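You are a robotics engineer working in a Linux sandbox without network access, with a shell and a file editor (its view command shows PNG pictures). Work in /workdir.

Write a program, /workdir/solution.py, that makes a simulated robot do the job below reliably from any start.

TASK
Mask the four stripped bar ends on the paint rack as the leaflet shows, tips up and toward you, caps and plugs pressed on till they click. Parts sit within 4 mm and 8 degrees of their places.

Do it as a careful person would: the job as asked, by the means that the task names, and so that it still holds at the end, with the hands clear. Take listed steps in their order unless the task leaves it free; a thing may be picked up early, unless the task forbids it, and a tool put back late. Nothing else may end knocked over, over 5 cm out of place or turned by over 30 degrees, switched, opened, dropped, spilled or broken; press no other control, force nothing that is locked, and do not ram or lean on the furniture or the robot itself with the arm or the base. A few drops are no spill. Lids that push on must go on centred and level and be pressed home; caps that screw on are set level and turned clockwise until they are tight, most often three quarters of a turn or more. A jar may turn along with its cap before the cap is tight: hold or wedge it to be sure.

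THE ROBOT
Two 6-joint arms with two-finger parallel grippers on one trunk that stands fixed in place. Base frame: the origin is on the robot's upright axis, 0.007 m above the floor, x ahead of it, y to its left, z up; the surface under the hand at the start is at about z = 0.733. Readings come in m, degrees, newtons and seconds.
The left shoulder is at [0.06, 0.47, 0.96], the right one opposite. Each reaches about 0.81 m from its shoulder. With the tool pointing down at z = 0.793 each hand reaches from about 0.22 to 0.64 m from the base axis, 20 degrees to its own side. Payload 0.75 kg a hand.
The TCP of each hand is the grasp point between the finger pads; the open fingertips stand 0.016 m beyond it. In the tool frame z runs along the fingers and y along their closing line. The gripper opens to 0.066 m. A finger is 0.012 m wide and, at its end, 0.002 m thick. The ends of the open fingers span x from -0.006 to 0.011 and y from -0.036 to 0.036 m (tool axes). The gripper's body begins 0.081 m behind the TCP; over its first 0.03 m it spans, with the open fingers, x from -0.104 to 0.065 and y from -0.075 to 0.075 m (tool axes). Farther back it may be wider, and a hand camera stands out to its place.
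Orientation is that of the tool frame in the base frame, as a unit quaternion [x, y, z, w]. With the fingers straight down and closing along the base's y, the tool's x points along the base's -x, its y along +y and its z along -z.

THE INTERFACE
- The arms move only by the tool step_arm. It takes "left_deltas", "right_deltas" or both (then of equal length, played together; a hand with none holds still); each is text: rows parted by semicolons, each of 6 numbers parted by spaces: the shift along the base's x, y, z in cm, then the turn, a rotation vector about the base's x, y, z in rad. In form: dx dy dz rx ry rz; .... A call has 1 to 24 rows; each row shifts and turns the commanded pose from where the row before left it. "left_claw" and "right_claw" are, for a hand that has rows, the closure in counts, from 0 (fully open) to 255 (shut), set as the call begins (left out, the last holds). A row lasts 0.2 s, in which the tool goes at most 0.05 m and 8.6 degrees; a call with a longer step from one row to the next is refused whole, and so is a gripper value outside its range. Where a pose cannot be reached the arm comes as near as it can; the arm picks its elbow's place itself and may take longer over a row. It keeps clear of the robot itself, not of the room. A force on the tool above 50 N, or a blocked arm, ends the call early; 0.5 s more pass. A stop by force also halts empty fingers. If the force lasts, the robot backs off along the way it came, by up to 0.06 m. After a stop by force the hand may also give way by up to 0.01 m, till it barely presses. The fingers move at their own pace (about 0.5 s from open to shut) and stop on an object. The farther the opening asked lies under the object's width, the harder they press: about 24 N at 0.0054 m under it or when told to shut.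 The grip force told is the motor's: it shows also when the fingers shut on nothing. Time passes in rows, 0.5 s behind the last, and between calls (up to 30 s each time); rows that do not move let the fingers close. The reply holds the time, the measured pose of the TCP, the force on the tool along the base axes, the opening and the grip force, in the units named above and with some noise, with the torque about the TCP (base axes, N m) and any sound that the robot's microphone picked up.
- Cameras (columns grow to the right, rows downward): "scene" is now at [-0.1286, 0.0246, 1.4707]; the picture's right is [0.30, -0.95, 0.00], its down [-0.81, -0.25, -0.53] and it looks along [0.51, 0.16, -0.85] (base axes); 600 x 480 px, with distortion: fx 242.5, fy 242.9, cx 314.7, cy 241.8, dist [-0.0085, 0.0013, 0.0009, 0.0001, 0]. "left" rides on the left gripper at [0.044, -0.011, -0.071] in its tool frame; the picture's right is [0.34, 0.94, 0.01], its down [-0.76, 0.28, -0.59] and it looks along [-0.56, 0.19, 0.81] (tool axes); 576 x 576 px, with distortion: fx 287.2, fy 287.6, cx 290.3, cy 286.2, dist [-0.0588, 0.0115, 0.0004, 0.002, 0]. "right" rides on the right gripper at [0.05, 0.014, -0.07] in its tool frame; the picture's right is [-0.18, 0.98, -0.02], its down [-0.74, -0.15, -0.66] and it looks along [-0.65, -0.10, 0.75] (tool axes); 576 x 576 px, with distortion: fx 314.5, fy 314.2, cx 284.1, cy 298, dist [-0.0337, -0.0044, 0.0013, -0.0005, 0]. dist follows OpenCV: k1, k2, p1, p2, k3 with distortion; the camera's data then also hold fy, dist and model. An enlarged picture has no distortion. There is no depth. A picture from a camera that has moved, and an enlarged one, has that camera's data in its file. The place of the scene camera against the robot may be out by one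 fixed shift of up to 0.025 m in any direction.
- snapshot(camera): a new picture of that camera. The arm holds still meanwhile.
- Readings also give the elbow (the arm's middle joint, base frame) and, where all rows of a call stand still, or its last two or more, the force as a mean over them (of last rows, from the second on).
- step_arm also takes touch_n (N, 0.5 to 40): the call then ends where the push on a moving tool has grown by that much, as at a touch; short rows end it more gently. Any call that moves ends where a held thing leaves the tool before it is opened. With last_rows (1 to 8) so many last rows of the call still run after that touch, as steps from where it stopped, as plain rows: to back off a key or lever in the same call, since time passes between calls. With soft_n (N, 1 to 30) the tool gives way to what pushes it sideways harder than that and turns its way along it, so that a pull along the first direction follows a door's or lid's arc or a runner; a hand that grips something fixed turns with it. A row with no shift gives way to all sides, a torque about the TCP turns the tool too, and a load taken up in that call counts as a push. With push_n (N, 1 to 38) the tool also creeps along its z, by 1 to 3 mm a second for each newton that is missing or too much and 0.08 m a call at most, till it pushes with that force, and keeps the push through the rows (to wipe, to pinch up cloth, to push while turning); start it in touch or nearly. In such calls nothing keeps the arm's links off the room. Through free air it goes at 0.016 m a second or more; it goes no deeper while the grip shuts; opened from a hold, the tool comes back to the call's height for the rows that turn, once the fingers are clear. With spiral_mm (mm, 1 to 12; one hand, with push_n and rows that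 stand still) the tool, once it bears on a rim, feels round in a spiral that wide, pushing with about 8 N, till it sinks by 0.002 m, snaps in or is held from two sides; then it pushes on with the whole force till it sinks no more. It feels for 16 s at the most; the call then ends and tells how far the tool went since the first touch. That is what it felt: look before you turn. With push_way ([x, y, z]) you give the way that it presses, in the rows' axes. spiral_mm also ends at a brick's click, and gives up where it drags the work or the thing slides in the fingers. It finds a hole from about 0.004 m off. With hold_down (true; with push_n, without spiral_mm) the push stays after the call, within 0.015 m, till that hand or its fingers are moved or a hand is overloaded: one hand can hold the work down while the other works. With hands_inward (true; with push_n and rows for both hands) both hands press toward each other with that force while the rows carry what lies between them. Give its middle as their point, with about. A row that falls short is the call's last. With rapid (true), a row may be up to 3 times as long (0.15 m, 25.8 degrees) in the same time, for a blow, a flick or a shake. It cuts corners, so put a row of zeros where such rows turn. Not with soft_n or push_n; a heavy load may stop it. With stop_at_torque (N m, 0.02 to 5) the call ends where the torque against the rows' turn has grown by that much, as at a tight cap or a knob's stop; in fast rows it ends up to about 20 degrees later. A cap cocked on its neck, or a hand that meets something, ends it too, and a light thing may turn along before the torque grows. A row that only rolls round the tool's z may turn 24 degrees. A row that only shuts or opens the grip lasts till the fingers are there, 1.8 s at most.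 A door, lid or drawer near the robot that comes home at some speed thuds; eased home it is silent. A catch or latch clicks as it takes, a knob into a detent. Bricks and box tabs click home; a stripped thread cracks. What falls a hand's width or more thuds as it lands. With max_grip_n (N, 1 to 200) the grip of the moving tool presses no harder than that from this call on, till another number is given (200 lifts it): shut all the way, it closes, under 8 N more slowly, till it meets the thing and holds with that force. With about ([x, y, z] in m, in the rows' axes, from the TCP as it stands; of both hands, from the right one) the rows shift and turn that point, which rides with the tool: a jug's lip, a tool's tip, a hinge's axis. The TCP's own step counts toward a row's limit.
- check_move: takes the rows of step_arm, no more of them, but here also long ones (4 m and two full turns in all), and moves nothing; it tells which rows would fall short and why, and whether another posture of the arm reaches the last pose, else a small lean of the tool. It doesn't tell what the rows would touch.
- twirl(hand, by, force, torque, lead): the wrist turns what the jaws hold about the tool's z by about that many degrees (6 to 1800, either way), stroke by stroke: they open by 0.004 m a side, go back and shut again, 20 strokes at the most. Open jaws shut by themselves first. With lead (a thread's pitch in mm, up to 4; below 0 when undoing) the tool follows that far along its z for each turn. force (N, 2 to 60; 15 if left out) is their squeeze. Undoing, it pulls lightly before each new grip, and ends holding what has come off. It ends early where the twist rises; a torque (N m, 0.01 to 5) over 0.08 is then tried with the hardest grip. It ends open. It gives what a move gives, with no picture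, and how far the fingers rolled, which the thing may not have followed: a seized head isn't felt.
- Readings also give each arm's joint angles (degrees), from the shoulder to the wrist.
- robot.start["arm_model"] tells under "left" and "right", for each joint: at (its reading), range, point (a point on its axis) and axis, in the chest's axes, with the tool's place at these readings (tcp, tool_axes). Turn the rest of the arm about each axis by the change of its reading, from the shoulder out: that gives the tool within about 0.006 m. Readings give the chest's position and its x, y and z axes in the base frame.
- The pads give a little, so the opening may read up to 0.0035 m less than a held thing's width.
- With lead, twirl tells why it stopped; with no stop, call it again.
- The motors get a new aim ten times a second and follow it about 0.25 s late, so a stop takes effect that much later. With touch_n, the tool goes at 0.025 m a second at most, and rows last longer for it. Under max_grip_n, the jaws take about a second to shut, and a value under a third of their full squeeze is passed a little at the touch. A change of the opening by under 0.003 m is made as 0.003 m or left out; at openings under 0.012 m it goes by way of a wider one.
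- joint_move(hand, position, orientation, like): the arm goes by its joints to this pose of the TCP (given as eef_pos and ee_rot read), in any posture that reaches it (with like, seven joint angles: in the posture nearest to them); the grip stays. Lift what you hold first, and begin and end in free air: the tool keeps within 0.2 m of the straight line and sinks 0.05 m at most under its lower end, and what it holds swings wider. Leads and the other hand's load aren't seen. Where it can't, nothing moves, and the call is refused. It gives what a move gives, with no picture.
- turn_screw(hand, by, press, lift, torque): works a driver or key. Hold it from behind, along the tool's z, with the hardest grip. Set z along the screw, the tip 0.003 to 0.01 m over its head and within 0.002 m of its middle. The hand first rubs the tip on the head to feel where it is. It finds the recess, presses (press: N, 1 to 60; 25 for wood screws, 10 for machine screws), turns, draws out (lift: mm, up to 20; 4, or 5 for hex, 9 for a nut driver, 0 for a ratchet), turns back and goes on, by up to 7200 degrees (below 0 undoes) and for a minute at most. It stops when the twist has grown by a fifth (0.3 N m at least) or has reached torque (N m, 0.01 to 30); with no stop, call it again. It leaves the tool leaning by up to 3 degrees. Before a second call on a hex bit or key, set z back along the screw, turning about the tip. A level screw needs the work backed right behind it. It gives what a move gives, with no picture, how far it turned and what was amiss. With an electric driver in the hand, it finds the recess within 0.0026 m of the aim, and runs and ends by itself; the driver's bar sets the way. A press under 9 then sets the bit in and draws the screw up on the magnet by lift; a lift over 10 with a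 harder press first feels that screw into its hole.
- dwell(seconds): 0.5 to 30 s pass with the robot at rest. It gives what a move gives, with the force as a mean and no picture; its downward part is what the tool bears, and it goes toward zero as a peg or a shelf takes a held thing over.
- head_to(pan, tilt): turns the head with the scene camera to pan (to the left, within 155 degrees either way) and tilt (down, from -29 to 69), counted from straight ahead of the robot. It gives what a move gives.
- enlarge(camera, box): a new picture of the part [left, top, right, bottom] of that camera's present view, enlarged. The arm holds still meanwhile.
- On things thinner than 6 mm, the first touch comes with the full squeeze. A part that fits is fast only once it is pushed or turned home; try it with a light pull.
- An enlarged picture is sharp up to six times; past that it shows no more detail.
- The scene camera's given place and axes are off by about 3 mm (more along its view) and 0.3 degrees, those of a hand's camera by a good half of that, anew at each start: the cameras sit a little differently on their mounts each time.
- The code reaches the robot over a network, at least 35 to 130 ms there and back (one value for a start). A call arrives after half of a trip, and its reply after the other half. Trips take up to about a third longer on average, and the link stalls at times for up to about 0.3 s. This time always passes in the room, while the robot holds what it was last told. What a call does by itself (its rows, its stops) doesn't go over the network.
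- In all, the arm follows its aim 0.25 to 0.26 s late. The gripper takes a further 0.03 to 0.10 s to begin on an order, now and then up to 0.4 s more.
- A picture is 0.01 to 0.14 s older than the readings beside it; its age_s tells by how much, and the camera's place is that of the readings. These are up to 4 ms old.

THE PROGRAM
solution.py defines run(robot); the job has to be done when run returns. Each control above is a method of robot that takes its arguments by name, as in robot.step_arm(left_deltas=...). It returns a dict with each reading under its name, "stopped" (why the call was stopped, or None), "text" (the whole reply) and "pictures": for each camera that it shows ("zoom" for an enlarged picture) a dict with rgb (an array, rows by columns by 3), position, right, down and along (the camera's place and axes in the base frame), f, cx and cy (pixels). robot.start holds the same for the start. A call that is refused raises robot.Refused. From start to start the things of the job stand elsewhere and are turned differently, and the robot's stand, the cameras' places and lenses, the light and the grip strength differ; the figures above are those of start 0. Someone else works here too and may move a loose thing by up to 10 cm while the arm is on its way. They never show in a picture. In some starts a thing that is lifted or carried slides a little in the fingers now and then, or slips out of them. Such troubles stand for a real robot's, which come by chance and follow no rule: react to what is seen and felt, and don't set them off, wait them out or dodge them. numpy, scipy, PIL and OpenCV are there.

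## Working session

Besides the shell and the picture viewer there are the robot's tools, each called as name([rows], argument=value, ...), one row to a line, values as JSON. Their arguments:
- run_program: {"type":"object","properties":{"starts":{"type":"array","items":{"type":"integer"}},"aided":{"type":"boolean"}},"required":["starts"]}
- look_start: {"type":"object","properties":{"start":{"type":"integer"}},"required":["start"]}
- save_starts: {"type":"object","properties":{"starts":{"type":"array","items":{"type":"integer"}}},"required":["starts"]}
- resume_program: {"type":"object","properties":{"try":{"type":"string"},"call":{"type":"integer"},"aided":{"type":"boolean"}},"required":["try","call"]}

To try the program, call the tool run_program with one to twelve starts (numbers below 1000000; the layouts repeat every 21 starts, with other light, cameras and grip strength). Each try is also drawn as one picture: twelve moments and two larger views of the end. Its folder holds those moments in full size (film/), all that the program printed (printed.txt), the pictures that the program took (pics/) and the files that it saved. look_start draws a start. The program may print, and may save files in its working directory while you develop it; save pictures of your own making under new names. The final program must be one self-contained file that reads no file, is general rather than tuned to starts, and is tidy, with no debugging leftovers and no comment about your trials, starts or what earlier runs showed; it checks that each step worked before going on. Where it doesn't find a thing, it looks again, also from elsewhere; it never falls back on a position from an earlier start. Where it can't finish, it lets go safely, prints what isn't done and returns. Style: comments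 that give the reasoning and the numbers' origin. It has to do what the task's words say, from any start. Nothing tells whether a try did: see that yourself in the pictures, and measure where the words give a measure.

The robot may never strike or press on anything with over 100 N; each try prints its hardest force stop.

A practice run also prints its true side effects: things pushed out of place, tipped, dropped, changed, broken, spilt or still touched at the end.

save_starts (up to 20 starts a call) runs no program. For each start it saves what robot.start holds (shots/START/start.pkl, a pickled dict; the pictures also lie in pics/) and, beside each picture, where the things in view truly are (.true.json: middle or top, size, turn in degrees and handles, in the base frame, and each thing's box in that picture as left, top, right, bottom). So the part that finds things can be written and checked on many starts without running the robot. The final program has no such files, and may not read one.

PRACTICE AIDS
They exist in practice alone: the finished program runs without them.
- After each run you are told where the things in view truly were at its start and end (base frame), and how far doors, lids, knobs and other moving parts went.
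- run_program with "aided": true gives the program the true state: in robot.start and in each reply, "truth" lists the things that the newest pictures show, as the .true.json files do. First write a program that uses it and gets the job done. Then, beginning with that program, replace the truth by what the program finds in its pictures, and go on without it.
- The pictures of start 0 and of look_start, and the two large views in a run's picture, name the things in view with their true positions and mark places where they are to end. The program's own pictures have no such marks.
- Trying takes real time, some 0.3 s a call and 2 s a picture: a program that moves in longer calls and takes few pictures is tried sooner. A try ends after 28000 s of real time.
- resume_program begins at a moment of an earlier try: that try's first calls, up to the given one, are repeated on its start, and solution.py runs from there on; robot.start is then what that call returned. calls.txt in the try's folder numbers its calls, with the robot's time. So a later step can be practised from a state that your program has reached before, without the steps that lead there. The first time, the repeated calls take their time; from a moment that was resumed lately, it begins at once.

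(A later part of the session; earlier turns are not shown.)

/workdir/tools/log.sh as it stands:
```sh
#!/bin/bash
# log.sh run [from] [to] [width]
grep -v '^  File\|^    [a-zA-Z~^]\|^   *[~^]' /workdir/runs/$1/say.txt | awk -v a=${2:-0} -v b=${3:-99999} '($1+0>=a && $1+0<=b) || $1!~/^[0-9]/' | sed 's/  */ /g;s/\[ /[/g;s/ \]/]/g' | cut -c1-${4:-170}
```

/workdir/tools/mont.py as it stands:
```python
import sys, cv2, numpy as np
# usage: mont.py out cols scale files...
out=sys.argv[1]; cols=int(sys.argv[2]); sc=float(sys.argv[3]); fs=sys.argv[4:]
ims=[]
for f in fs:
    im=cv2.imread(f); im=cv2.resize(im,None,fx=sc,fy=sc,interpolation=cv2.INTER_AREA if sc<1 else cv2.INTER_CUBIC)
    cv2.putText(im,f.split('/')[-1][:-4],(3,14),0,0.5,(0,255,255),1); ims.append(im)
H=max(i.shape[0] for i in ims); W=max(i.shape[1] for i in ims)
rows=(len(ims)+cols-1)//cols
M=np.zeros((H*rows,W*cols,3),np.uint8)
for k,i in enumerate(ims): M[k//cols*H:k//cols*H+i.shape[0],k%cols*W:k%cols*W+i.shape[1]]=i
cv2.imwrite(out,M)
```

```bash
cd /workdir && tools/log.sh 019_start3 0 300 190 | head -230
```

```text
 0 0.0 get_to_know
 1 4.0 travel left [0.3 0.45 1.05] [-0.4 0.7 -1.8] [0.5 0.1 -0.1] q [-5. -22. 115. 0. 88. -5.] cpu 0.0
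 2 7.4 travel right [0.3 -0.45 1.05] [0.4 0. -0.8] [-0.1 -0.1 -0.3] q [5. -22. 114. -0. 88. 5.] cpu 0.0
 4 8.5 overview
 11 17.9 travel left [0.36 0.06 0.909] [-0.7 0. -2.3] [0.2 0.2 0.1] q [-54. 34. 69. -0. 77. -44.] cpu 0.0
 12 17.9 see left cap0:70/0 collar2:75/0 cap3:67/1 cap2:74/1 plug2:64/1 plug0:87/2 plug1:77/1 plug3:62/6 collar1:64/4 holder3:94/3 spindle1:81/5 bar1:60/16 collar0:66/5 rack2:72/5 spindle3:7
 13 22.8 travel left [0.52 0.18 0.909] [0.5 1.2 1.2] [0.2 0.1 -0.1] q [-26. 32. 75. -20. 62. 62.] cpu 0.0
 14 22.8 see left cap3:76/2 collar2:76/0 cap2:75/0 plug3:73/1 bar1:71/4 bar3:77/1 holder3:92/2 spindle3:70/1 collar0:59/1 wob [0. 0.1 0.4] [-0. 0. 0.]
 15 28.3 travel left [0.28 -0.06 0.909] [-1. -0.5 -3.] [0.1 0.1 0.] q [-74. 41. 59. 21. 71. -70.] cpu 0.0
 16 28.3 see left holder3:91/1 plug0:76/1 plug1:73/0 collar3:59/2 cap0:69/2 collar2:70/1 plug3:72/2 plug2:73/0 collar1:57/3 cap3:73/2 spindle1:65/1 collar0:56/3 spindle0:79/1 spindle3:73/5 w
 18 35.4 travel left [0.44 0.06 0.909] [1. 0.1 0.9] [0. 0.4 0.2] q [-47. 47. 44. -0. 89. 93.] cpu 0.0
 19 35.4 see left collar2:66/1 collar0:76/2 plug0:74/5 plug2:76/1 bar3:86/1 plug1:77/3 plug3:74/2 holder3:94/2 bar1:66/2 cap3:60/2 cap1:70/1 spindle1:74/1 cap2:72/4 cap0:70/1 rack2:80/3 spin
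 20 40.9 travel left [0.3 0.45 1.057] [-0.3 -0.3 3.4] [0.2 -0.6 -0.2] q [-5. -23. 113. 0. 89. -5.] cpu 0.0
 21 46.4 travel right [0.44 -0.06 0.917] [-1. 0.1 -3.6] [-0.6 -0.1 0.2] q [47. 47. 45. -0. 89. -33.] cpu 0.0
 22 46.4 see right plug2:61/2 collar0:79/0 cap1:76/2 cap3:74/1 plug3:64/3 cap2:76/2 collar2:83/2 cap0:76/1 plug1:67/1 bar1:62/5 holder3:95/3 spindle1:64/3 bar3:56/8 rack2:87/1 spindle2:69/3 
 24 53.0 travel right [0.36 -0.06 0.917] [-0.9 -0.6 3.2] [-0.3 -0. 0.] q [61. 42. 55. -19. 94. 122.] cpu 0.0
 25 53.0 see right plug0:78/1 holder3:99/1 cap1:75/1 collar0:77/1 collar1:81/4 plug1:80/0 plug3:77/5 plug2:70/0 collar3:70/1 spindle1:81/1 rack2:82/2 spindle2:76/1 wob [0. -0.1 -0.1] [0. 0. 
 27 62.2 travel right [0.52 -0.3 0.917] [1. 0.1 -0.1] [-0.1 0.1 -0.3] q [20. 30. 74. -0. 76. -119.] cpu 0.0
 28 62.2 see right collar1:82/0 cap1:71/1 plug1:77/1 plug0:78/3 plug2:78/2 rack2:82/1 bar0:66/1 spindle0:77/1 bar2:59/1 holder3:92/3 spindle1:74/0 spindle2:70/1 wob [-0. -0. 0.1] [-0.1 -0.1 
 30 69.8 travel right [0.28 -0.18 0.917] [-0. 0.2 0.1] [-0.3 -0.1 0.2] q [62. -0. 122. -24. 47. 67.] cpu 0.0
 31 69.8 see right collar2:73/0 holder3:98/2 cap1:75/1 collar3:70/1 plug0:76/1 plug3:74/0 collar1:74/1 plug1:71/0 plug2:73/0 bar0:71/0 spindle0:80/0 spindle1:84/2 spindle2:66/3 cap3:83/1 wob
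 32 74.7 travel right [0.3 -0.45 1.057] [-0. -0.5 1.5] [0.1 -0.4 -0.1] q [5. -23. 113. 0. 89. 5.] cpu 0.0
 32 74.7 known 22 off [-0.67 0.3 0.11 1.62 -1.3 0.46 0.17 0.33 -0.18 -0.58 -0.14 0.25] sd [0.07 0.21 0.28 0.07 0.2 0.25 0.1 0.13 0.2 0.07 0.19 0.24] z 0.7474 k 0.9565
 32 74.7 PLAN (spindle3,carry(right 2.1 pitch 48 from [0.354 0.179 0.747] to [0.61 -0.035 0.764]),3) cpu 0.4
 32 74.7 pick right spindle3 carry(right 2.1 pitch 48 from [0.354 0.179 0.747] to [0.61 -0.035 0.764])
 34 81.4 travel right [0.351 0.175 0.847] [-0.9 -0.6 -4.5] [-0.6 0.6 -0.1] q [70. 57. 51. -33. 31. 45.] cpu 0.0
 35 81.4 see right cap2:90/1 collar2:68/3 spindle3:73/0 wob [0.3 -0. -0.3] [0. -0.1 -0.]
 36 83.9 line [0.3505 0.1748 0.8027] [0.2 -0.4 -2.1] [0. 0. 0.1] F [-1.3 -6.2 3.9] w 30.0/0.1
 39 87.5 settle 3 [-0.1 0.7 0.] [0.4 -0.2 0.3] q [70. 61. 52. -39. 26. 52.]
 40 89.2 grip 12.2 F [-1.1 -5.1 2.8] w 18.8/21.2
 41 91.5 line [0.3506 0.1754 0.8469] [0.3 1.6 1.] [0. 0. 0.] F [-0.7 -4. -7.8] w 18.8/21.1
 42 91.5 see right collar2:69/1 cap2:91/0 wob [0.2 0.1 -0.4] [0. -0.1 -0.]
 42 91.5 sight spindle3 q 0.72 [-0. -0.1 0.6] [0. -0.8 0.]
 42 91.5 held spindle3 [37.2 -0.1 39.2] [-0. -0.7 -0.] w 18.8
 42 91.5 mount right spindle3 carry(right 2.1 pitch 48 from [0.354 0.179 0.747] to [0.61 -0.035 0.764]) 3
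 43 96.4 travel right [0.607 -0.038 0.86] [-0.7 0.5 3.1] [0.6 -0.1 0.1] q [33. 53. 57. 37. 31. -50.] cpu 0.1
 44 96.4 see right bar1:72/8 bar3:59/1 rack2:79/2 wob [-0. -0.2 0.2] [-0. -0. 0.]
 44 96.4 sight spindle3 q 0.80 [-0.4 0.1 -0.] [0.2 2.2 -0.]
 44 96.4 held spindle3 [37.4 -0. 38.4] [-0.1 1.1 0.1] w 18.8
 45 98.7 line [0.606 -0.0386 0.85] [0.2 -0.1 1.2] [-0.4 0.4 -0.1] F [5. 3.4 4.5] w 18.8/21.3
 45 98.7 settle 0 [0.2 -0.1 1.2] [-0.4 0.4 -0.1] q [33. 53. 58. 41. 28. -54.]
 46 98.7 see right bar1:70/3 bar3:56/0 rack2:78/2 wob [0. -0.2 0.2] [-0. -0. 0.]
 46 98.7 sight spindle3 q 0.79 [0.1 0. -0.2] [0.1 0.6 -0.]
 46 98.7 held spindle3 [37.5 -0. 38.4] [-0.1 1.6 0.1] w 18.8
 49 102.4 settle 3 [-0.4 -0. 1.] [0.2 -0.1 -0.2] q [33. 53. 60. 45. 26. -58.]
 55 109.5 slide 22.0/0.8 18.3/0.7 9.9/0.6 3.4/0.3 1.3/0.3 0.6/0.3
 57 111.9 grip 30.2 F [3.5 2.4 2.2] w 29.8/0.1
 58 114.3 line [0.6056 -0.0396 0.86] [1.5 -1.8 -0.9] [-0. 0.2 -0.7] F [3.9 3. -7.1] w 29.8/0.0
 59 114.3 see right bar1:69/1 bar3:58/1 wob [0.1 -0.2 0.3] [0. -0. 0.]
 59 114.3 sight spindle3 q 0.76 [-0.7 0.1 0.1] [-0. 0.2 0.]
 59 114.3 inspect spindle3 proud -0.2 home True click False skew []
 59 114.3 PLAN (spindle2,carry(right 1.5 pitch 32 from [0.498 -0.21 0.748] to [0.601 -0.092 0.765]),2) cpu 0.3
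 59 114.3 pick right spindle2 carry(right 1.5 pitch 32 from [0.498 -0.21 0.748] to [0.601 -0.092 0.765])
 60 118.3 travel right [0.497 -0.212 0.848] [0.9 -0.7 0.6] [0.2 0.1 0.1] q [22. 27. 101. 40. 35. -74.] cpu 0.0
 61 118.3 see right spindle2:76/1 cap1:80/2 rack2:82/2 collar0:73/1 wob [0.1 -0.2 -0.1] [0. 0. 0.]
 62 121.1 line [0.4973 -0.2118 0.8041] [-1.6 -0.5 -0.1] [-0.2 0.2 -0.1] F [3.8 -0.7 4.7] w 29.8/0.1
 64 123.4 settle 2 [-0. 0. -0.5] [0.1 -0.2 -0.1] q [22. 32. 102. 47. 30. -82.]
 65 124.7 grip 12.2 F [-4. -0.8 1.] w 19.2/21.2
 66 127.1 line [0.4999 -0.2118 0.8485] [-0.7 -0.3 -0.4] [-0. 0.2 -0.] F [-2.7 -1.1 -9.1] w 19.2/20.9
 67 127.1 see right collar0:70/1 cap1:87/2 rack2:82/1 spindle3:75/0 wob [0.2 -0.2 -0.2] [0. 0. 0.]
 67 127.1 sight spindle2 q 0.73 [1.1 0.3 0.9] [0.6 -0.3 0.]
 67 127.1 held spindle2 [27.4 0.2 46.9] [-0.4 -0.1 0.2] w 19.2
 67 127.1 mount right spindle2 carry(right 1.5 pitch 32 from [0.498 -0.21 0.748] to [0.601 -0.092 0.765]) 2
 68 131.2 travel right [0.599 -0.093 0.861] [0.3 -0.2 -0.8] [-0.2 0.1 0.] q [35. 48. 59. -2. 41. 2.] cpu 0.1
 69 131.2 see right bar1:68/2 spindle3:82/1 rack2:84/0 bar3:64/1 wob [0.1 0.1 -0.] [0. -0. 0.]
 69 131.2 sight spindle2 q 0.71 [0.3 0. -0.3] [0.1 0.3 -0.]
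 69 131.2 held spindle2 [27.4 0.3 47.1] [-0.5 0.2 0.3] w 19.2
 70 133.3 line [0.5982 -0.093 0.8513] [0.3 -0.3 0.2] [-0.1 0. 0.] F [4.8 3.2 5.5] w 19.2/21.6
 70 133.3 settle 0 [0.3 -0.3 0.2] [-0.1 0. 0.] q [35. 49. 60. -2. 39. 2.]
 71 133.3 see right bar1:70/1 spindle3:84/1 rack2:82/0 bar3:70/3 wob [0.1 0. 0.1] [0. 0. 0.]
 71 133.3 sight spindle2 q 0.73 [-0. -0. -0.] [-0. -0.3 0.]
 71 133.3 held spindle2 [27.4 0.3 47.2] [-0.5 0.1 0.3] w 19.2
 75 138.3 settle 4 [-0.4 -0.1 1.8] [0.2 -0.2 0.2] q [35. 49. 61. -2. 38. 2.]
 85 150.1 slide 25.4/0.8 22.6/1.1 21.6/0.1 19.6/0.4 18.9/0.2 17.2/0.4 11.7/0.3 5.8/0.1 1.6/0.2 0.0/0.2
 86 151.9 grip 30.2 F [5.8 3.8 1.] w 30.0/0.1
 87 154.3 line [0.5981 -0.0931 0.8614] [-1. -1.7 -1.4] [-0.2 0.5 -0.6] F [-0.9 -0.9 -8.6] w 30.0/0.1
 88 154.3 see right spindle3:83/1 bar1:73/2 rack2:88/1 wob [0.2 0. 0.1] [0. -0. 0.]
 88 154.3 sight spindle2 q 0.78 [-0.4 -0.1 0.2] [-0. -0.2 0.]
 88 154.3 inspect spindle2 proud 0.0 home True click False skew []
 88 154.3 PLAN (spindle1,carry(right 1.2 pitch 24 from [0.407 -0.054 0.748] to [0.592 -0.149 0.765]),1) cpu 0.2
 88 154.3 pick right spindle1 carry(right 1.2 pitch 24 from [0.407 -0.054 0.748] to [0.592 -0.149 0.765])
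 89 157.9 travel right [0.407 -0.055 0.848] [0.4 0.7 1.3] [0.2 0.1 0.3] q [49. 31. 91. 4. 35. -7.] cpu 0.0
 90 157.9 see right spindle1:71/2 collar0:74/0 plug3:95/1 wob [0.1 0.1 -0.] [-0. 0. -0.]
 91 160.6 line [0.4067 -0.055 0.8039] [-0.7 -0.5 -0.3] [-0. 0.1 -0.] F [1.4 2.7 4.7] w 30.0/0.1
 93 162.9 settle 2 [0.5 0.1 -0.4] [0.1 -0.3 -0.2] q [50. 35. 93. 3. 28. -6.]
 94 164.6 grip 12.2 F [-2.4 -3.3 3.2] w 19.0/21.1
 95 167.0 line [0.4069 -0.0545 0.8475] [0.1 0.9 0.5] [0. 0.1 -0.1] F [-1.2 -3.2 -9.3] w 19.0/20.7
 96 167.0 see right collar2:74/3 collar0:75/0 plug3:83/0 bar3:72/4 wob [-0. 0.3 -0.1] [-0. -0. 0.]
 96 167.0 sight spindle1 q 0.69 [-0. 0.1 0.5] [0.3 -0. 0.]
 96 167.0 held spindle1 [21.7 0. 49.2] [-0.2 0. 0.1] w 19.0
 96 167.0 mount right spindle1 carry(right 1.2 pitch 24 from [0.407 -0.054 0.748] to [0.592 -0.149 0.765]) 1
 97 170.3 travel right [0.592 -0.15 0.861] [-1.6 2. -0.1] [0. -0.3 0.3] q [31. 44. 64. 1. 48. -4.] cpu 0.0
 98 170.3 see right spindle3:86/1 spindle2:79/1 rack2:85/0 bar1:73/2 wob [0.2 0.1 0.1] [0. -0. 0.1]
 98 170.3 sight spindle1 q 0.74 [-0. 0. 0.1] [0.1 0. -0.]
 98 170.3 held spindle1 [21.6 0.1 49.1] [-0.2 0. 0.1] w 19.0
 99 172.3 line [0.5917 -0.1494 0.8508] [1. -0.9 -0.1] [0.2 0. -0.2] F [-8.4 -4.6 2.4] w 19.0/21.1
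 99 172.3 settle 0 [1. -0.9 -0.1] [0.2 0. -0.2] q [31. 45. 64. 2. 47. -4.]
 100 172.3 see right spindle2:81/1 spindle3:83/2 rack2:83/1 wob [0. -0.1 0.1] [0. -0. 0.]
 100 172.3 sight spindle1 q 0.72 [-0. 0. 0.] [0. -0. -0.]
 100 172.3 held spindle1 [21.7 0.1 49.1] [-0.2 0. 0.1] w 19.0
 102 175.0 settle 2 [0. -0.6 0.3] [0.1 0.3 0.2] q [31. 46. 64. 2. 47. -5.]
 126 203.3 slide 25.1/2.0 24.9/1.6 24.9/1.6 24.9/1.6 24.9/1.6 24.9/1.6 24.9/1.6 24.9/1.6 24.9/1.6 24.9/1.6 24.9/1.6 24.9/1.6 24.9/1.6 24.9/1.6 24.9/1.6 24.9/1.6 24.9/1.6 24.9/1.6 24.9/1.6 24
 127 205.1 line [0.5918 -0.1494 0.8607] [1.8 -0.2 1.4] [0. -0.2 0.2] F [-3.4 -2.1 -7.6] w 19.0/20.6
 128 205.1 see right spindle3:85/1 spindle2:81/0 rack2:82/0 bar1:72/4 wob [0.1 -0.1 0.1] [0. -0. 0.]
 128 205.1 sight spindle1 q 0.73 [0. 0. 0.1] [0. -0.1 -0.]
 128 205.1 held spindle1 [21.6 0.1 49.1] [-0.2 -0.1 0.1] w 19.0
 129 207.2 line [0.5918 -0.1493 0.8507] [-0.9 0.3 0.3] [0.1 0.1 -0.1] F [4.6 2.3 4.8] w 19.0/20.5
 129 207.2 settle 0 [-0.9 0.3 0.3] [0.1 0.1 -0.1] q [31. 45. 63. 2. 47. -4.]
 130 207.2 see right spindle3:83/1 spindle2:83/1 rack2:85/0 wob [0.1 0. 0.1] [0. -0. 0.]
 130 207.2 sight spindle1 q 0.73 [-0.1 -0. 0.] [-0. -0. 0.]
 130 207.2 held spindle1 [21.6 0.1 49.] [-0.2 -0.1 0.1] w 19.0
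 131 208.7 settle 1 [0.1 0.6 -0.8] [0.1 0.1 -0.] q [31. 46. 63. 2. 47. -4.]
 136 214.6 slide 22.4/0.6 22.5/0.9 22.5/0.8 22.5/0.7* 22.1/0.5*
 138 217.5 line [0.5919 -0.1493 0.8607] [-0. -0.2 0.1] [-0.2 0.2 -0.6] F [-3.2 -0.7 -7.6] w 19.0/21.3
 139 217.5 see right spindle3:85/1 spindle2:80/0 rack2:84/0 wob [0.2 0. 0.1] [0. -0.1 0.]
 139 217.5 sight spindle1 q 0.73 [-0.2 0.1 0.] [0.1 0.3 -0.]
 139 217.5 held spindle1 [21.8 0.1 48.9] [-0.3 0.2 0.1] w 19.0
 140 219.5 line [0.5918 -0.1493 0.8506] [0.7 -0. 0.7] [-0.1 0.1 0.1] F [5.2 3.5 5.4] w 19.0/21.1
 140 219.5 settle 0 [0.7 -0. 0.7] [-0.1 0.1 0.1] q [31. 45. 63. 1. 47. -4.]
 141 219.5 see right spindle2:81/1 spindle3:84/1 rack2:84/1 wob [0. -0.1 -0.] [0. -0. 0.]
 141 219.5 sight spindle1 q 0.72 [-0. 0. -0.1] [0. 0.2 -0.]
 141 219.5 held spindle1 [21.9 0.1 48.9] [-0.3 0.3 0.1] w 19.0
 142 221.0 settle 1 [0.7 0.1 0.1] [-0.1 0. 0.] q [31. 46. 64. 1. 46. -4.]
 147 226.8 slide 22.1/0.5 18.5/0.5 10.3/0.5 2.3/0.5 0.1/0.6
 148 228.9 grip 30.2 F [-0.6 -0.4 0.5] w 30.0/0.1
 149 231.2 line [0.5914 -0.1497 0.8607] [-2.6 -0.7 -3.5] [-0.1 0.5 0.1] F [-1.6 -0.5 -7.4] w 30.0/0.0
 150 231.2 see right rack2:89/1 spindle3:85/1 spindle2:78/1 wob [0.1 -0. 0.2] [0. -0.1 0.]
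 150 231.2 sight spindle1 q 0.74 [-0.7 -0. 0.7] [-0.1 -0.4 0.]
 150 231.2 inspect spindle1 proud 0.3 home True click False skew []
 150 231.2 PLAN (spindle0,carry(right 1.3 pitch -16 from [0.45 -0.447 0.748] to [0.584 -0.207 0.765]),0) cpu 0.2
 150 231.2 pick right spindle0 carry(right 1.3 pitch -16 from [0.45 -0.447 0.748] to [0.584 -0.207 0.765])
 151 236.1 travel right [0.456 -0.447 0.845] [1.2 -1.3 2.2] [0.1 -0.4 0.1] q [3. 29. 93. -1. 75. -2.] cpu 0.0
 152 236.1 see right spindle0:71/0 wob [0.1 0. -0.1] [0. -0. 0.]
 153 238.8 line [0.4561 -0.4468 0.8017] [0.1 -0.5 -0.1] [0. 0.1 -0.] F [2.5 -0.3 4.1] w 30.0/0.0
 157 243.5 settle 4 [-0.2 0.1 0.4] [0.1 0.1 -0.1] q [4. 34. 94. -0. 68. -2.]
 158 245.2 grip 12.2 F [-0.8 -0.8 0.] w 19.2/20.7
 159 247.5 line [0.4569 -0.4471 0.8473] [0.1 0.7 -0.8] [0.1 -0. -0.1] F [-2.3 0.5 -9.] w 19.2/21.2
 160 247.5 see right wob [0.1 0. -0.1] [0. -0. 0.]
 160 247.5 sight spindle0 q 0.58 [21.1 -1.6 5.1] [-1.3 -18. -0.2]
 160 247.5 held spindle0 [-9.1 -0.1 52.] [0. -0.4 -0.] w 19.2
 160 247.5 mount right spindle0 carry(right 1.3 pitch -16 from [0.45 -0.447 0.748] to [0.584 -0.207 0.765]) 0
 162 256.4 travel right [0.579 -0.204 0.86] [-0.3 0.9 -1.8] [-0. -0.1 -0.3] q [32. 47. 56. -15. 68. -117.] cpu 0.0
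 163 256.4 see right cap1:71/1 spindle1:79/1 wob [-0.3 0.1 -0.] [-0. -0. 0.1]
 163 256.4 sight spindle0 q 0.72 [0.1 0. 0.5] [-0. -0.1 -0.]
 163 256.4 held spindle0 [-9.2 -0.1 51.6] [0. -0.5 -0.] w 19.2
 164 258.4 line [0.5788 -0.2041 0.8496] [-1.2 0. 1.] [-0.2 0.2 0.4] F [4.9 3.1 5.6] w 19.2/20.9
 164 258.4 settle 0 [-1.2 0. 1.] [-0.2 0.2 0.4] q [32. 47. 57. -15. 67. -117.]
 165 258.4 see right cap1:69/1 spindle1:86/0 wob [-0.1 0.1 -0.] [-0. 0. 0.]
 165 258.4 sight spindle0 q 0.71 [-0. 0. 0.2] [-0. -0. -0.]
 165 258.4 held spindle0 [-9.1 -0.1 51.5] [0. -0.5 -0.] w 19.2
 168 262.2 settle 3 [0.6 0. 0.8] [-0.3 -0.1 -0.4] q [32. 48. 57. -15. 67. -117.]
 177 272.9 slide 25.5/0.8 23.3/1.1 22.8/0.5 22.9/0.1 22.8/0.1* 18.4/0.6* 10.0/1.5* 2.1/1.3* 0.3/1.2*
 179 275.7 grip 30.2 F [13.6 9.1 0.3] w 30.0/0.1
 180 278.1 line [0.5782 -0.2037 0.8591] [-0.7 -1.9 1.1] [-0.4 -0. -0.1] F [-3.4 -1.8 -8.1] w 30.0/0.1
 181 278.1 see right rack2:96/1 spindle1:85/1 wob [-0. 0.2 -0.] [-0. -0. 0.1]
 181 278.1 sight spindle0 q 0.74 [-0.1 -0.3 0.3] [-0.1 -0.1 0.]
 181 278.1 inspect spindle0 proud 0.3 home True click False skew []
 181 278.1 PLAN (collar1,carry(right 1.1 pitch 16 from [0.42 -0.231 0.749] to [0.584 -0.207 0.833]),0) cpu 0.3
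 181 278.1 pick right collar1 carry(right 1.1 pitch 16 from [0.42 -0.231 0.749] to [0.584 -0.207 0.833])
 183 285.5 travel right [0.42 -0.218 0.815] [-0.5 0. 0.] [0. 0.1 0.] q [39. 23. 110. -15. 34. 44.] cpu 0.1
 184 285.5 see right collar1:84/1 wob [0.1 -0. -0.1] [0. -0. 0.]
 185 288.2 line [0.4197 -0.2183 0.7709] [-0.4 -0.8 -0.] [0. 0. 0.1] F [1.6 3.3 5.1] w 16.0/0.0
 189 292.9 settle 4 [-0.2 0.5 -0.3] [0.6 -0. -0.2] q [39. 29. 111. -18. 27. 48.]
 190 294.1 grip -0.3 F [-4.1 -3.2 2.1] w 5.4/21.2
 191 296.5 line [0.4194 -0.2187 0.8146] [-0.3 1.2 0.4] [0.2 0.2 0.6] F [-1.7 -0.9 -8.5] w 5.4/21.3
 192 296.5 see right wob [0.1 -0. -0.1] [0. -0. 0.]
 192 296.5 sight collar1 q 0.77 [1.5 0.4 0.5] [-0.5 0.1 -0.]
 192 296.5 held collar1 [4.9 -12.1 19.6] [0.2 0.1 -0.6] w 5.4
 192 296.5 mount right collar1 carry(right 1.1 pitch 16 from [0.42 -0.231 0.749] to [0.584 -0.207 0.833]) 0
 193 300.7 travel right [0.576 -0.198 0.911] [0. -0.7 -0.5] [-0. 0.1 -0.3] q [26. 39. 61. 5. 65. -15.] cpu 0.0
 194 300.7 see right spindle2:82/0 spindle1:84/0 rack2:97/0 spindle0:78/0 wob [0.1 0.1 -0.2] [0. -0. 0.1]
 194 300.7 sight collar1 q 0.71 [0. 0. -0.] [0.1 0.4 -0.]
 194 300.7 held collar1 [4.8 -12.1 19.6] [0.1 0.4 -0.6] w 5.4
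 195 304.1 line [0.5758 -0.1979 0.8612] [-0.5 -1.1 -0.2] [-0. 0.2 -0.1] F [-1.3 0.4 5.] w 5.4/20.8
 195 304.1 settle 0 [-0.5 -1.1 -0.2] [-0. 0.2 -0.1] q [26. 41. 67. 5. 56. -16.]
 196 304.1 see right rack2:98/0 spindle1:83/1 spindle0:75/1 wob [0.2 0.2 -0.1] [0. -0. 0.]
 196 304.1 sight collar1 q 0.70 [-0.1 0. 0.] [-0.2 0.1 -0.]
 196 304.1 held collar1 [4.8 -12.1 19.6] [0.2 0.4 -0.6] w 5.4
 198 306.9 settle 2 [0.5 0.3 0.4] [0.2 0.3 -0.1] q [26. 42. 67. 5. 56. -16.]
 222 335.1 slide 41.0/1.3 40.3/1.4 40.3/1.4 40.3/1.4 40.3/1.4 40.3/1.4 40.3/1.4 40.3/1.4 40.3/1.4 40.3/1.4 40.3/1.4 40.3/1.4 40.3/1.4 40.3/1.4 40.3/1.4 40.3/1.4 40.3/1.4 40.3/1.4 40.3/1.4 40
 223 336.9 line [0.576 -0.1979 0.8713] [0.3 0.9 1.1] [0.2 -0.2 0.7] F [-2.5 -1.6 -8.8] w 5.4/21.0
 224 336.9 see right spindle1:84/1 rack2:96/0 spindle2:79/1 spindle0:76/0 wob [0.2 0.1 -0.1] [0. 0. 0.1]
 224 336.9 sight collar1 q 0.72 [0.1 -0.1 0.1] [-0.3 -0.4 0.]
 224 336.9 held collar1 [4.8 -12.1 19.5] [0.3 0.1 -0.6] w 5.4
 225 339.0 line [0.5754 -0.198 0.8614] [-0.4 -0.5 0.9] [0.2 -0.2 -0.5] F [4.2 2.7 5.9] w 5.4/21.1
 225 339.0 settle 0 [-0.4 -0.5 0.9] [0.2 -0.2 -0.5] q [26. 41. 67. 5. 56. -16.]
 226 339.0 see right rack2:98/0 spindle1:81/0 spindle0:76/0 wob [0.1 0.1 -0.1] [0. 0. 0.]
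 226 339.0 sight collar1 q 0.72 [-0. -0. -0.] [-0.1 0.2 -0.1]
 226 339.0 held collar1 [4.8 -12.1 19.5] [0.4 0.3 -0.7] w 5.4
 233 347.5 settle 7 [-0.3 0.9 -0.2] [0.1 0.3 0.3] q [26. 42. 67. 6. 56. -17.]
 237 352.3 slide 37.5/0.9 38.0/1.5 37.8/1.2 36.7/0.5*
 239 355.5 grip 15.7 F [4.6 3.4 0.5] w 15.4/0.1
 240 357.5 line [0.5775 -0.1972 0.8735] [1.9 0.5 0.7] [-0. -0.3 0.1] F [-2.9 -1.7 -7.5] w 15.4/0.1
 241 357.5 see right spindle1:85/0 rack2:95/0 spindle0:59/0 wob [0.1 0.2 -0.1] [0. 0. 0.]
 241 357.5 sight collar1 q 0.38 [-0.5 -0. 39.8] [-0.8 2.7 -0.]
 241 357.5 inspect collar1 proud 39.4 home False click False skew []
 241 357.5 press collar1
 242 360.1 travel right [0.587 -0.204 0.884] [-0.6 -0.2 0.4] [0.2 0. -0.2] q [25. 38. 70. 7. 51. -18.] cpu 0.0
 243 360.1 see right spindle1:82/0 spindle0:75/0 collar1:45/62 wob [0.1 0.1 -0.2] [-0. 0. 0.] | collar1 moved [-0.5 -0.8 0.] [-0.4 0.6 -0.1]
 244 362.2 line [0.5863 -0.2046 0.8625] [0.4 0.4 -0.2] [0.1 0.1 -0.1] F [2.8 2.1 4.6] w 24.4/0.0
 244 362.2 settle 0 [0.4 0.4 0.3] [0.1 0.1 -0.1] q [25. 40. 70. 7. 50. -19.]
 249 367.4 bear_on -2.9/2.8:3N -11.3/6.4:3N -16.3/9.2:3N -17.7/11.2:-1N
 250 369.8 line [0.5863 -0.2046 0.8845] [0.2 -0. 0.8] [-0.1 0.2 0.3] F [-3.1 -1.5 -8.7] w 24.4/0.1
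 251 369.8 see right spindle1:79/0 rack2:94/0 spindle0:47/0 spindle2:69/1 wob [0.1 0. -0.1] [0. -0. 0.]
 251 369.8 sight collar1 q 0.85 [3.5 0.7 -38.7] [0.4 -3.4 -0.]
 251 369.8 inspect collar1 proud 0.9 home True click False skew []
 251 369.8 PLAN (collar0,carry(right 1.3 pitch 32 from [0.497 -0.028 0.749] to [0.6 -0.092 0.833]),2) cpu 0.2
 251 369.8 pick right collar0 carry(right 1.3 pitch 32 from [0.497 -0.028 0.749] to [0.6 -0.092 0.833])
 252 373.5 travel right [0.49 -0.019 0.816] [0.5 -1.9 -0.5] [-0.2 -0. -0.3] q [50. 46. 72. -19. 33. 33.] cpu 0.0
 253 373.5 see right collar0:79/1 wob [0. -0. -0.3] [0. -0. 0.]
 254 376.2 line [0.4895 -0.0183 0.7718] [0.3 -0.2 -0.4] [0.2 -0. 0.1] F [-7.6 -10.5 5.5] w 15.4/0.0
 254 376.2 settle 0 [0.3 -0.2 0.6] [0.2 -0. 0.1] q [50. 51. 72. -21. 28. 36.]
 255 377.3 grip -0.3 F [-8.1 -10.2 5.1] w 4.0/20.6
 256 379.7 line [0.4907 -0.0186 0.817] [-0.1 -0.3 -1.1] [-0.2 0.1 -0.3] F [-3.1 -2.8 -8.] w 4.0/20.7
 257 379.7 see right bar1:70/4 wob [0.2 -0.2 0.2] [0. -0.1 -0.]
 257 379.7 sight collar0 q 0.75 [0.8 -0.8 1.8] [-3.4 1.2 0.]
 257 379.7 held collar0 [9.8 -13.1 19.4] [2.2 1.2 -1.8] w 4.0
 257 379.7 mount right collar0 carry(right 1.3 pitch 32 from [0.497 -0.028 0.749] to [0.6 -0.092 0.833]) 2
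 258 382.8 travel right [0.59 -0.085 0.913] [0.4 1.6 2.4] [0.1 -0.2 0.] q [34. 44. 57. 8. 46. -9.] cpu 0.0
 259 382.8 see right bar1:69/4 bar3:63/1 spindle3:80/2 spindle2:78/1 rack2:92/1 spindle1:75/2 wob [-0.2 -0.4 0.] [0. -0. 0.]
 259 382.8 sight collar0 q 0.78 [0.3 -0.2 -0.3] [-0.8 0.4 -0.3]
 259 382.8 held collar0 [9.8 -13.2 19.5] [2.5 1.5 -2.1] w 4.0
 260 386.3 line [0.59 -0.085 0.8639] [-0.5 -1.8 -2.1] [0.1 0. 0.1] F [5.3 3.2 4.6] w 4.0/20.5
 261 387.5 settle 1 [-0.2 -1.1 -0.3] [0.1 0. 0.1] q [34. 47. 62. 11. 38. -12.]
 262 387.5 see right bar1:76/2 spindle3:82/0 spindle2:83/0 rack2:94/1 wob [-0. -0.3 -0.2] [0. -0. 0.]
 262 387.5 sight collar0 q 0.76 [-0. -0. -0.] [-0.2 0.2 -0.]
 262 387.5 held collar0 [9.9 -13.2 19.5] [2.6 1.7 -2.2] w 4.0
 264 390.1 settle 2 [-0.1 -0.3 -0.1] [-0. 0.3 0.] q [34. 47. 62. 11. 38. -12.]
 266 392.4 slide 39.3/0.3 35.4/0.6
 267 394.3 grip 15.7 F [-5.7 -2.6 0.3] w 15.6/0.1
```

```bash
cd /workdir && tools/log.sh 019_start3 267 300 200 | head -50; ls runs/019_start3/pics | tail -12; python tools/mont.py /tmp/m.png 3 .7 runs/019_start3/o0224.jpg runs/019_start3/o0241.jpg runs/019_start3/o0243.jpg runs/019_start3/o0251.jpg runs/019_start3/o027*.jpg
```

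```text
 267 394.3 grip 15.7 F [-5.7 -2.6 0.3] w 15.6/0.1
 268 396.3 line [0.588 -0.0825 0.8736] [0.8 -0.9 -0.4] [-0.4 0.2 -0.2] F [-1.4 -0.4 -9.1] w 16.0/0.0
 269 396.3 see right spindle3:84/1 bar1:82/3 spindle2:81/0 rack2:95/1 wob [0.1 -0.1 -0.] [0. -0. -0.]
 269 396.3 sight collar0 q 0.84 [-0.1 -0. 0.4] [-0.3 -0.4 -0.]
 269 396.3 inspect collar0 proud 0.4 home True click False skew []
 269 396.3 PLAN (collar3,carry(right 1.4 pitch 24 from [0.362 -0.317 0.749] to [0.592 -0.149 0.833]),1) cpu 0.2
 269 396.3 pick right collar3 carry(right 1.4 pitch 24 from [0.362 -0.317 0.749] to [0.592 -0.149 0.833])
 271 402.9 travel right [0.368 -0.306 0.816] [0.6 -1.1 3.2] [-0.1 -0.5 -0.] q [41. 14. 129. -41. 36. 104.] cpu 0.0
 272 402.9 see right collar3:79/2 wob [-0. -0. -0.2] [-0. -0. -0.]
 273 405.5 line [0.3682 -0.3063 0.7719] [0.1 0.3 -0.6] [-0.2 0. 0.1] F [-4.3 -3. 5.4] w 16.0/0.0
 273 405.5 settle 0 [0.1 0.3 0.4] [-0.2 0. 0.1] q [41. 22. 129. -49. 30. 114.]
 274 406.4 !! stopped in row 1 (right hand): the force on the tool passed its limit at 50 N (the readings are from after the stop); the commanded pose is now the measured one ['stopped in row 1 (right
 274 406.4 MISHAP the right arm was stopped in row 1 (right hand): the force on the tool passed its limit at 50 N (the readings are from after the stop); the commanded pose is now the measured one
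 274 406.4 recover
 274 406.4 take_stock
 274 406.4 overview
 275 411.1 travel right [0.3 -0.45 1.059] [4.1 1.7 5.4] [0.5 -0.5 -0.7] q [5. -22. 111. 0. 90. 5.] cpu 0.0
 281 411.1 see scene holder3:99/0 cap3:79/0 cap1:80/0 cap2:75/0 collar2:75/0 cap0:78/0 plug0:79/1 plug2:75/1 plug1:78/1 rack2:94/2 plug3:68/1 collar0:86/1 collar1:83/1 bar2:81/1 bar3:80/2 spindle2:82/
 281 411.1 Traceback (most recent call last):
RuntimeError: missing

 281 411.1 END cpu 17 real 467
315_zoom.json
315_zoom.png
316_zoom.json
316_zoom.png
317_zoom.json
317_zoom.png
318_zoom.json
318_zoom.png
319_zoom.json
319_zoom.png
320_zoom.json
320_zoom.png
```

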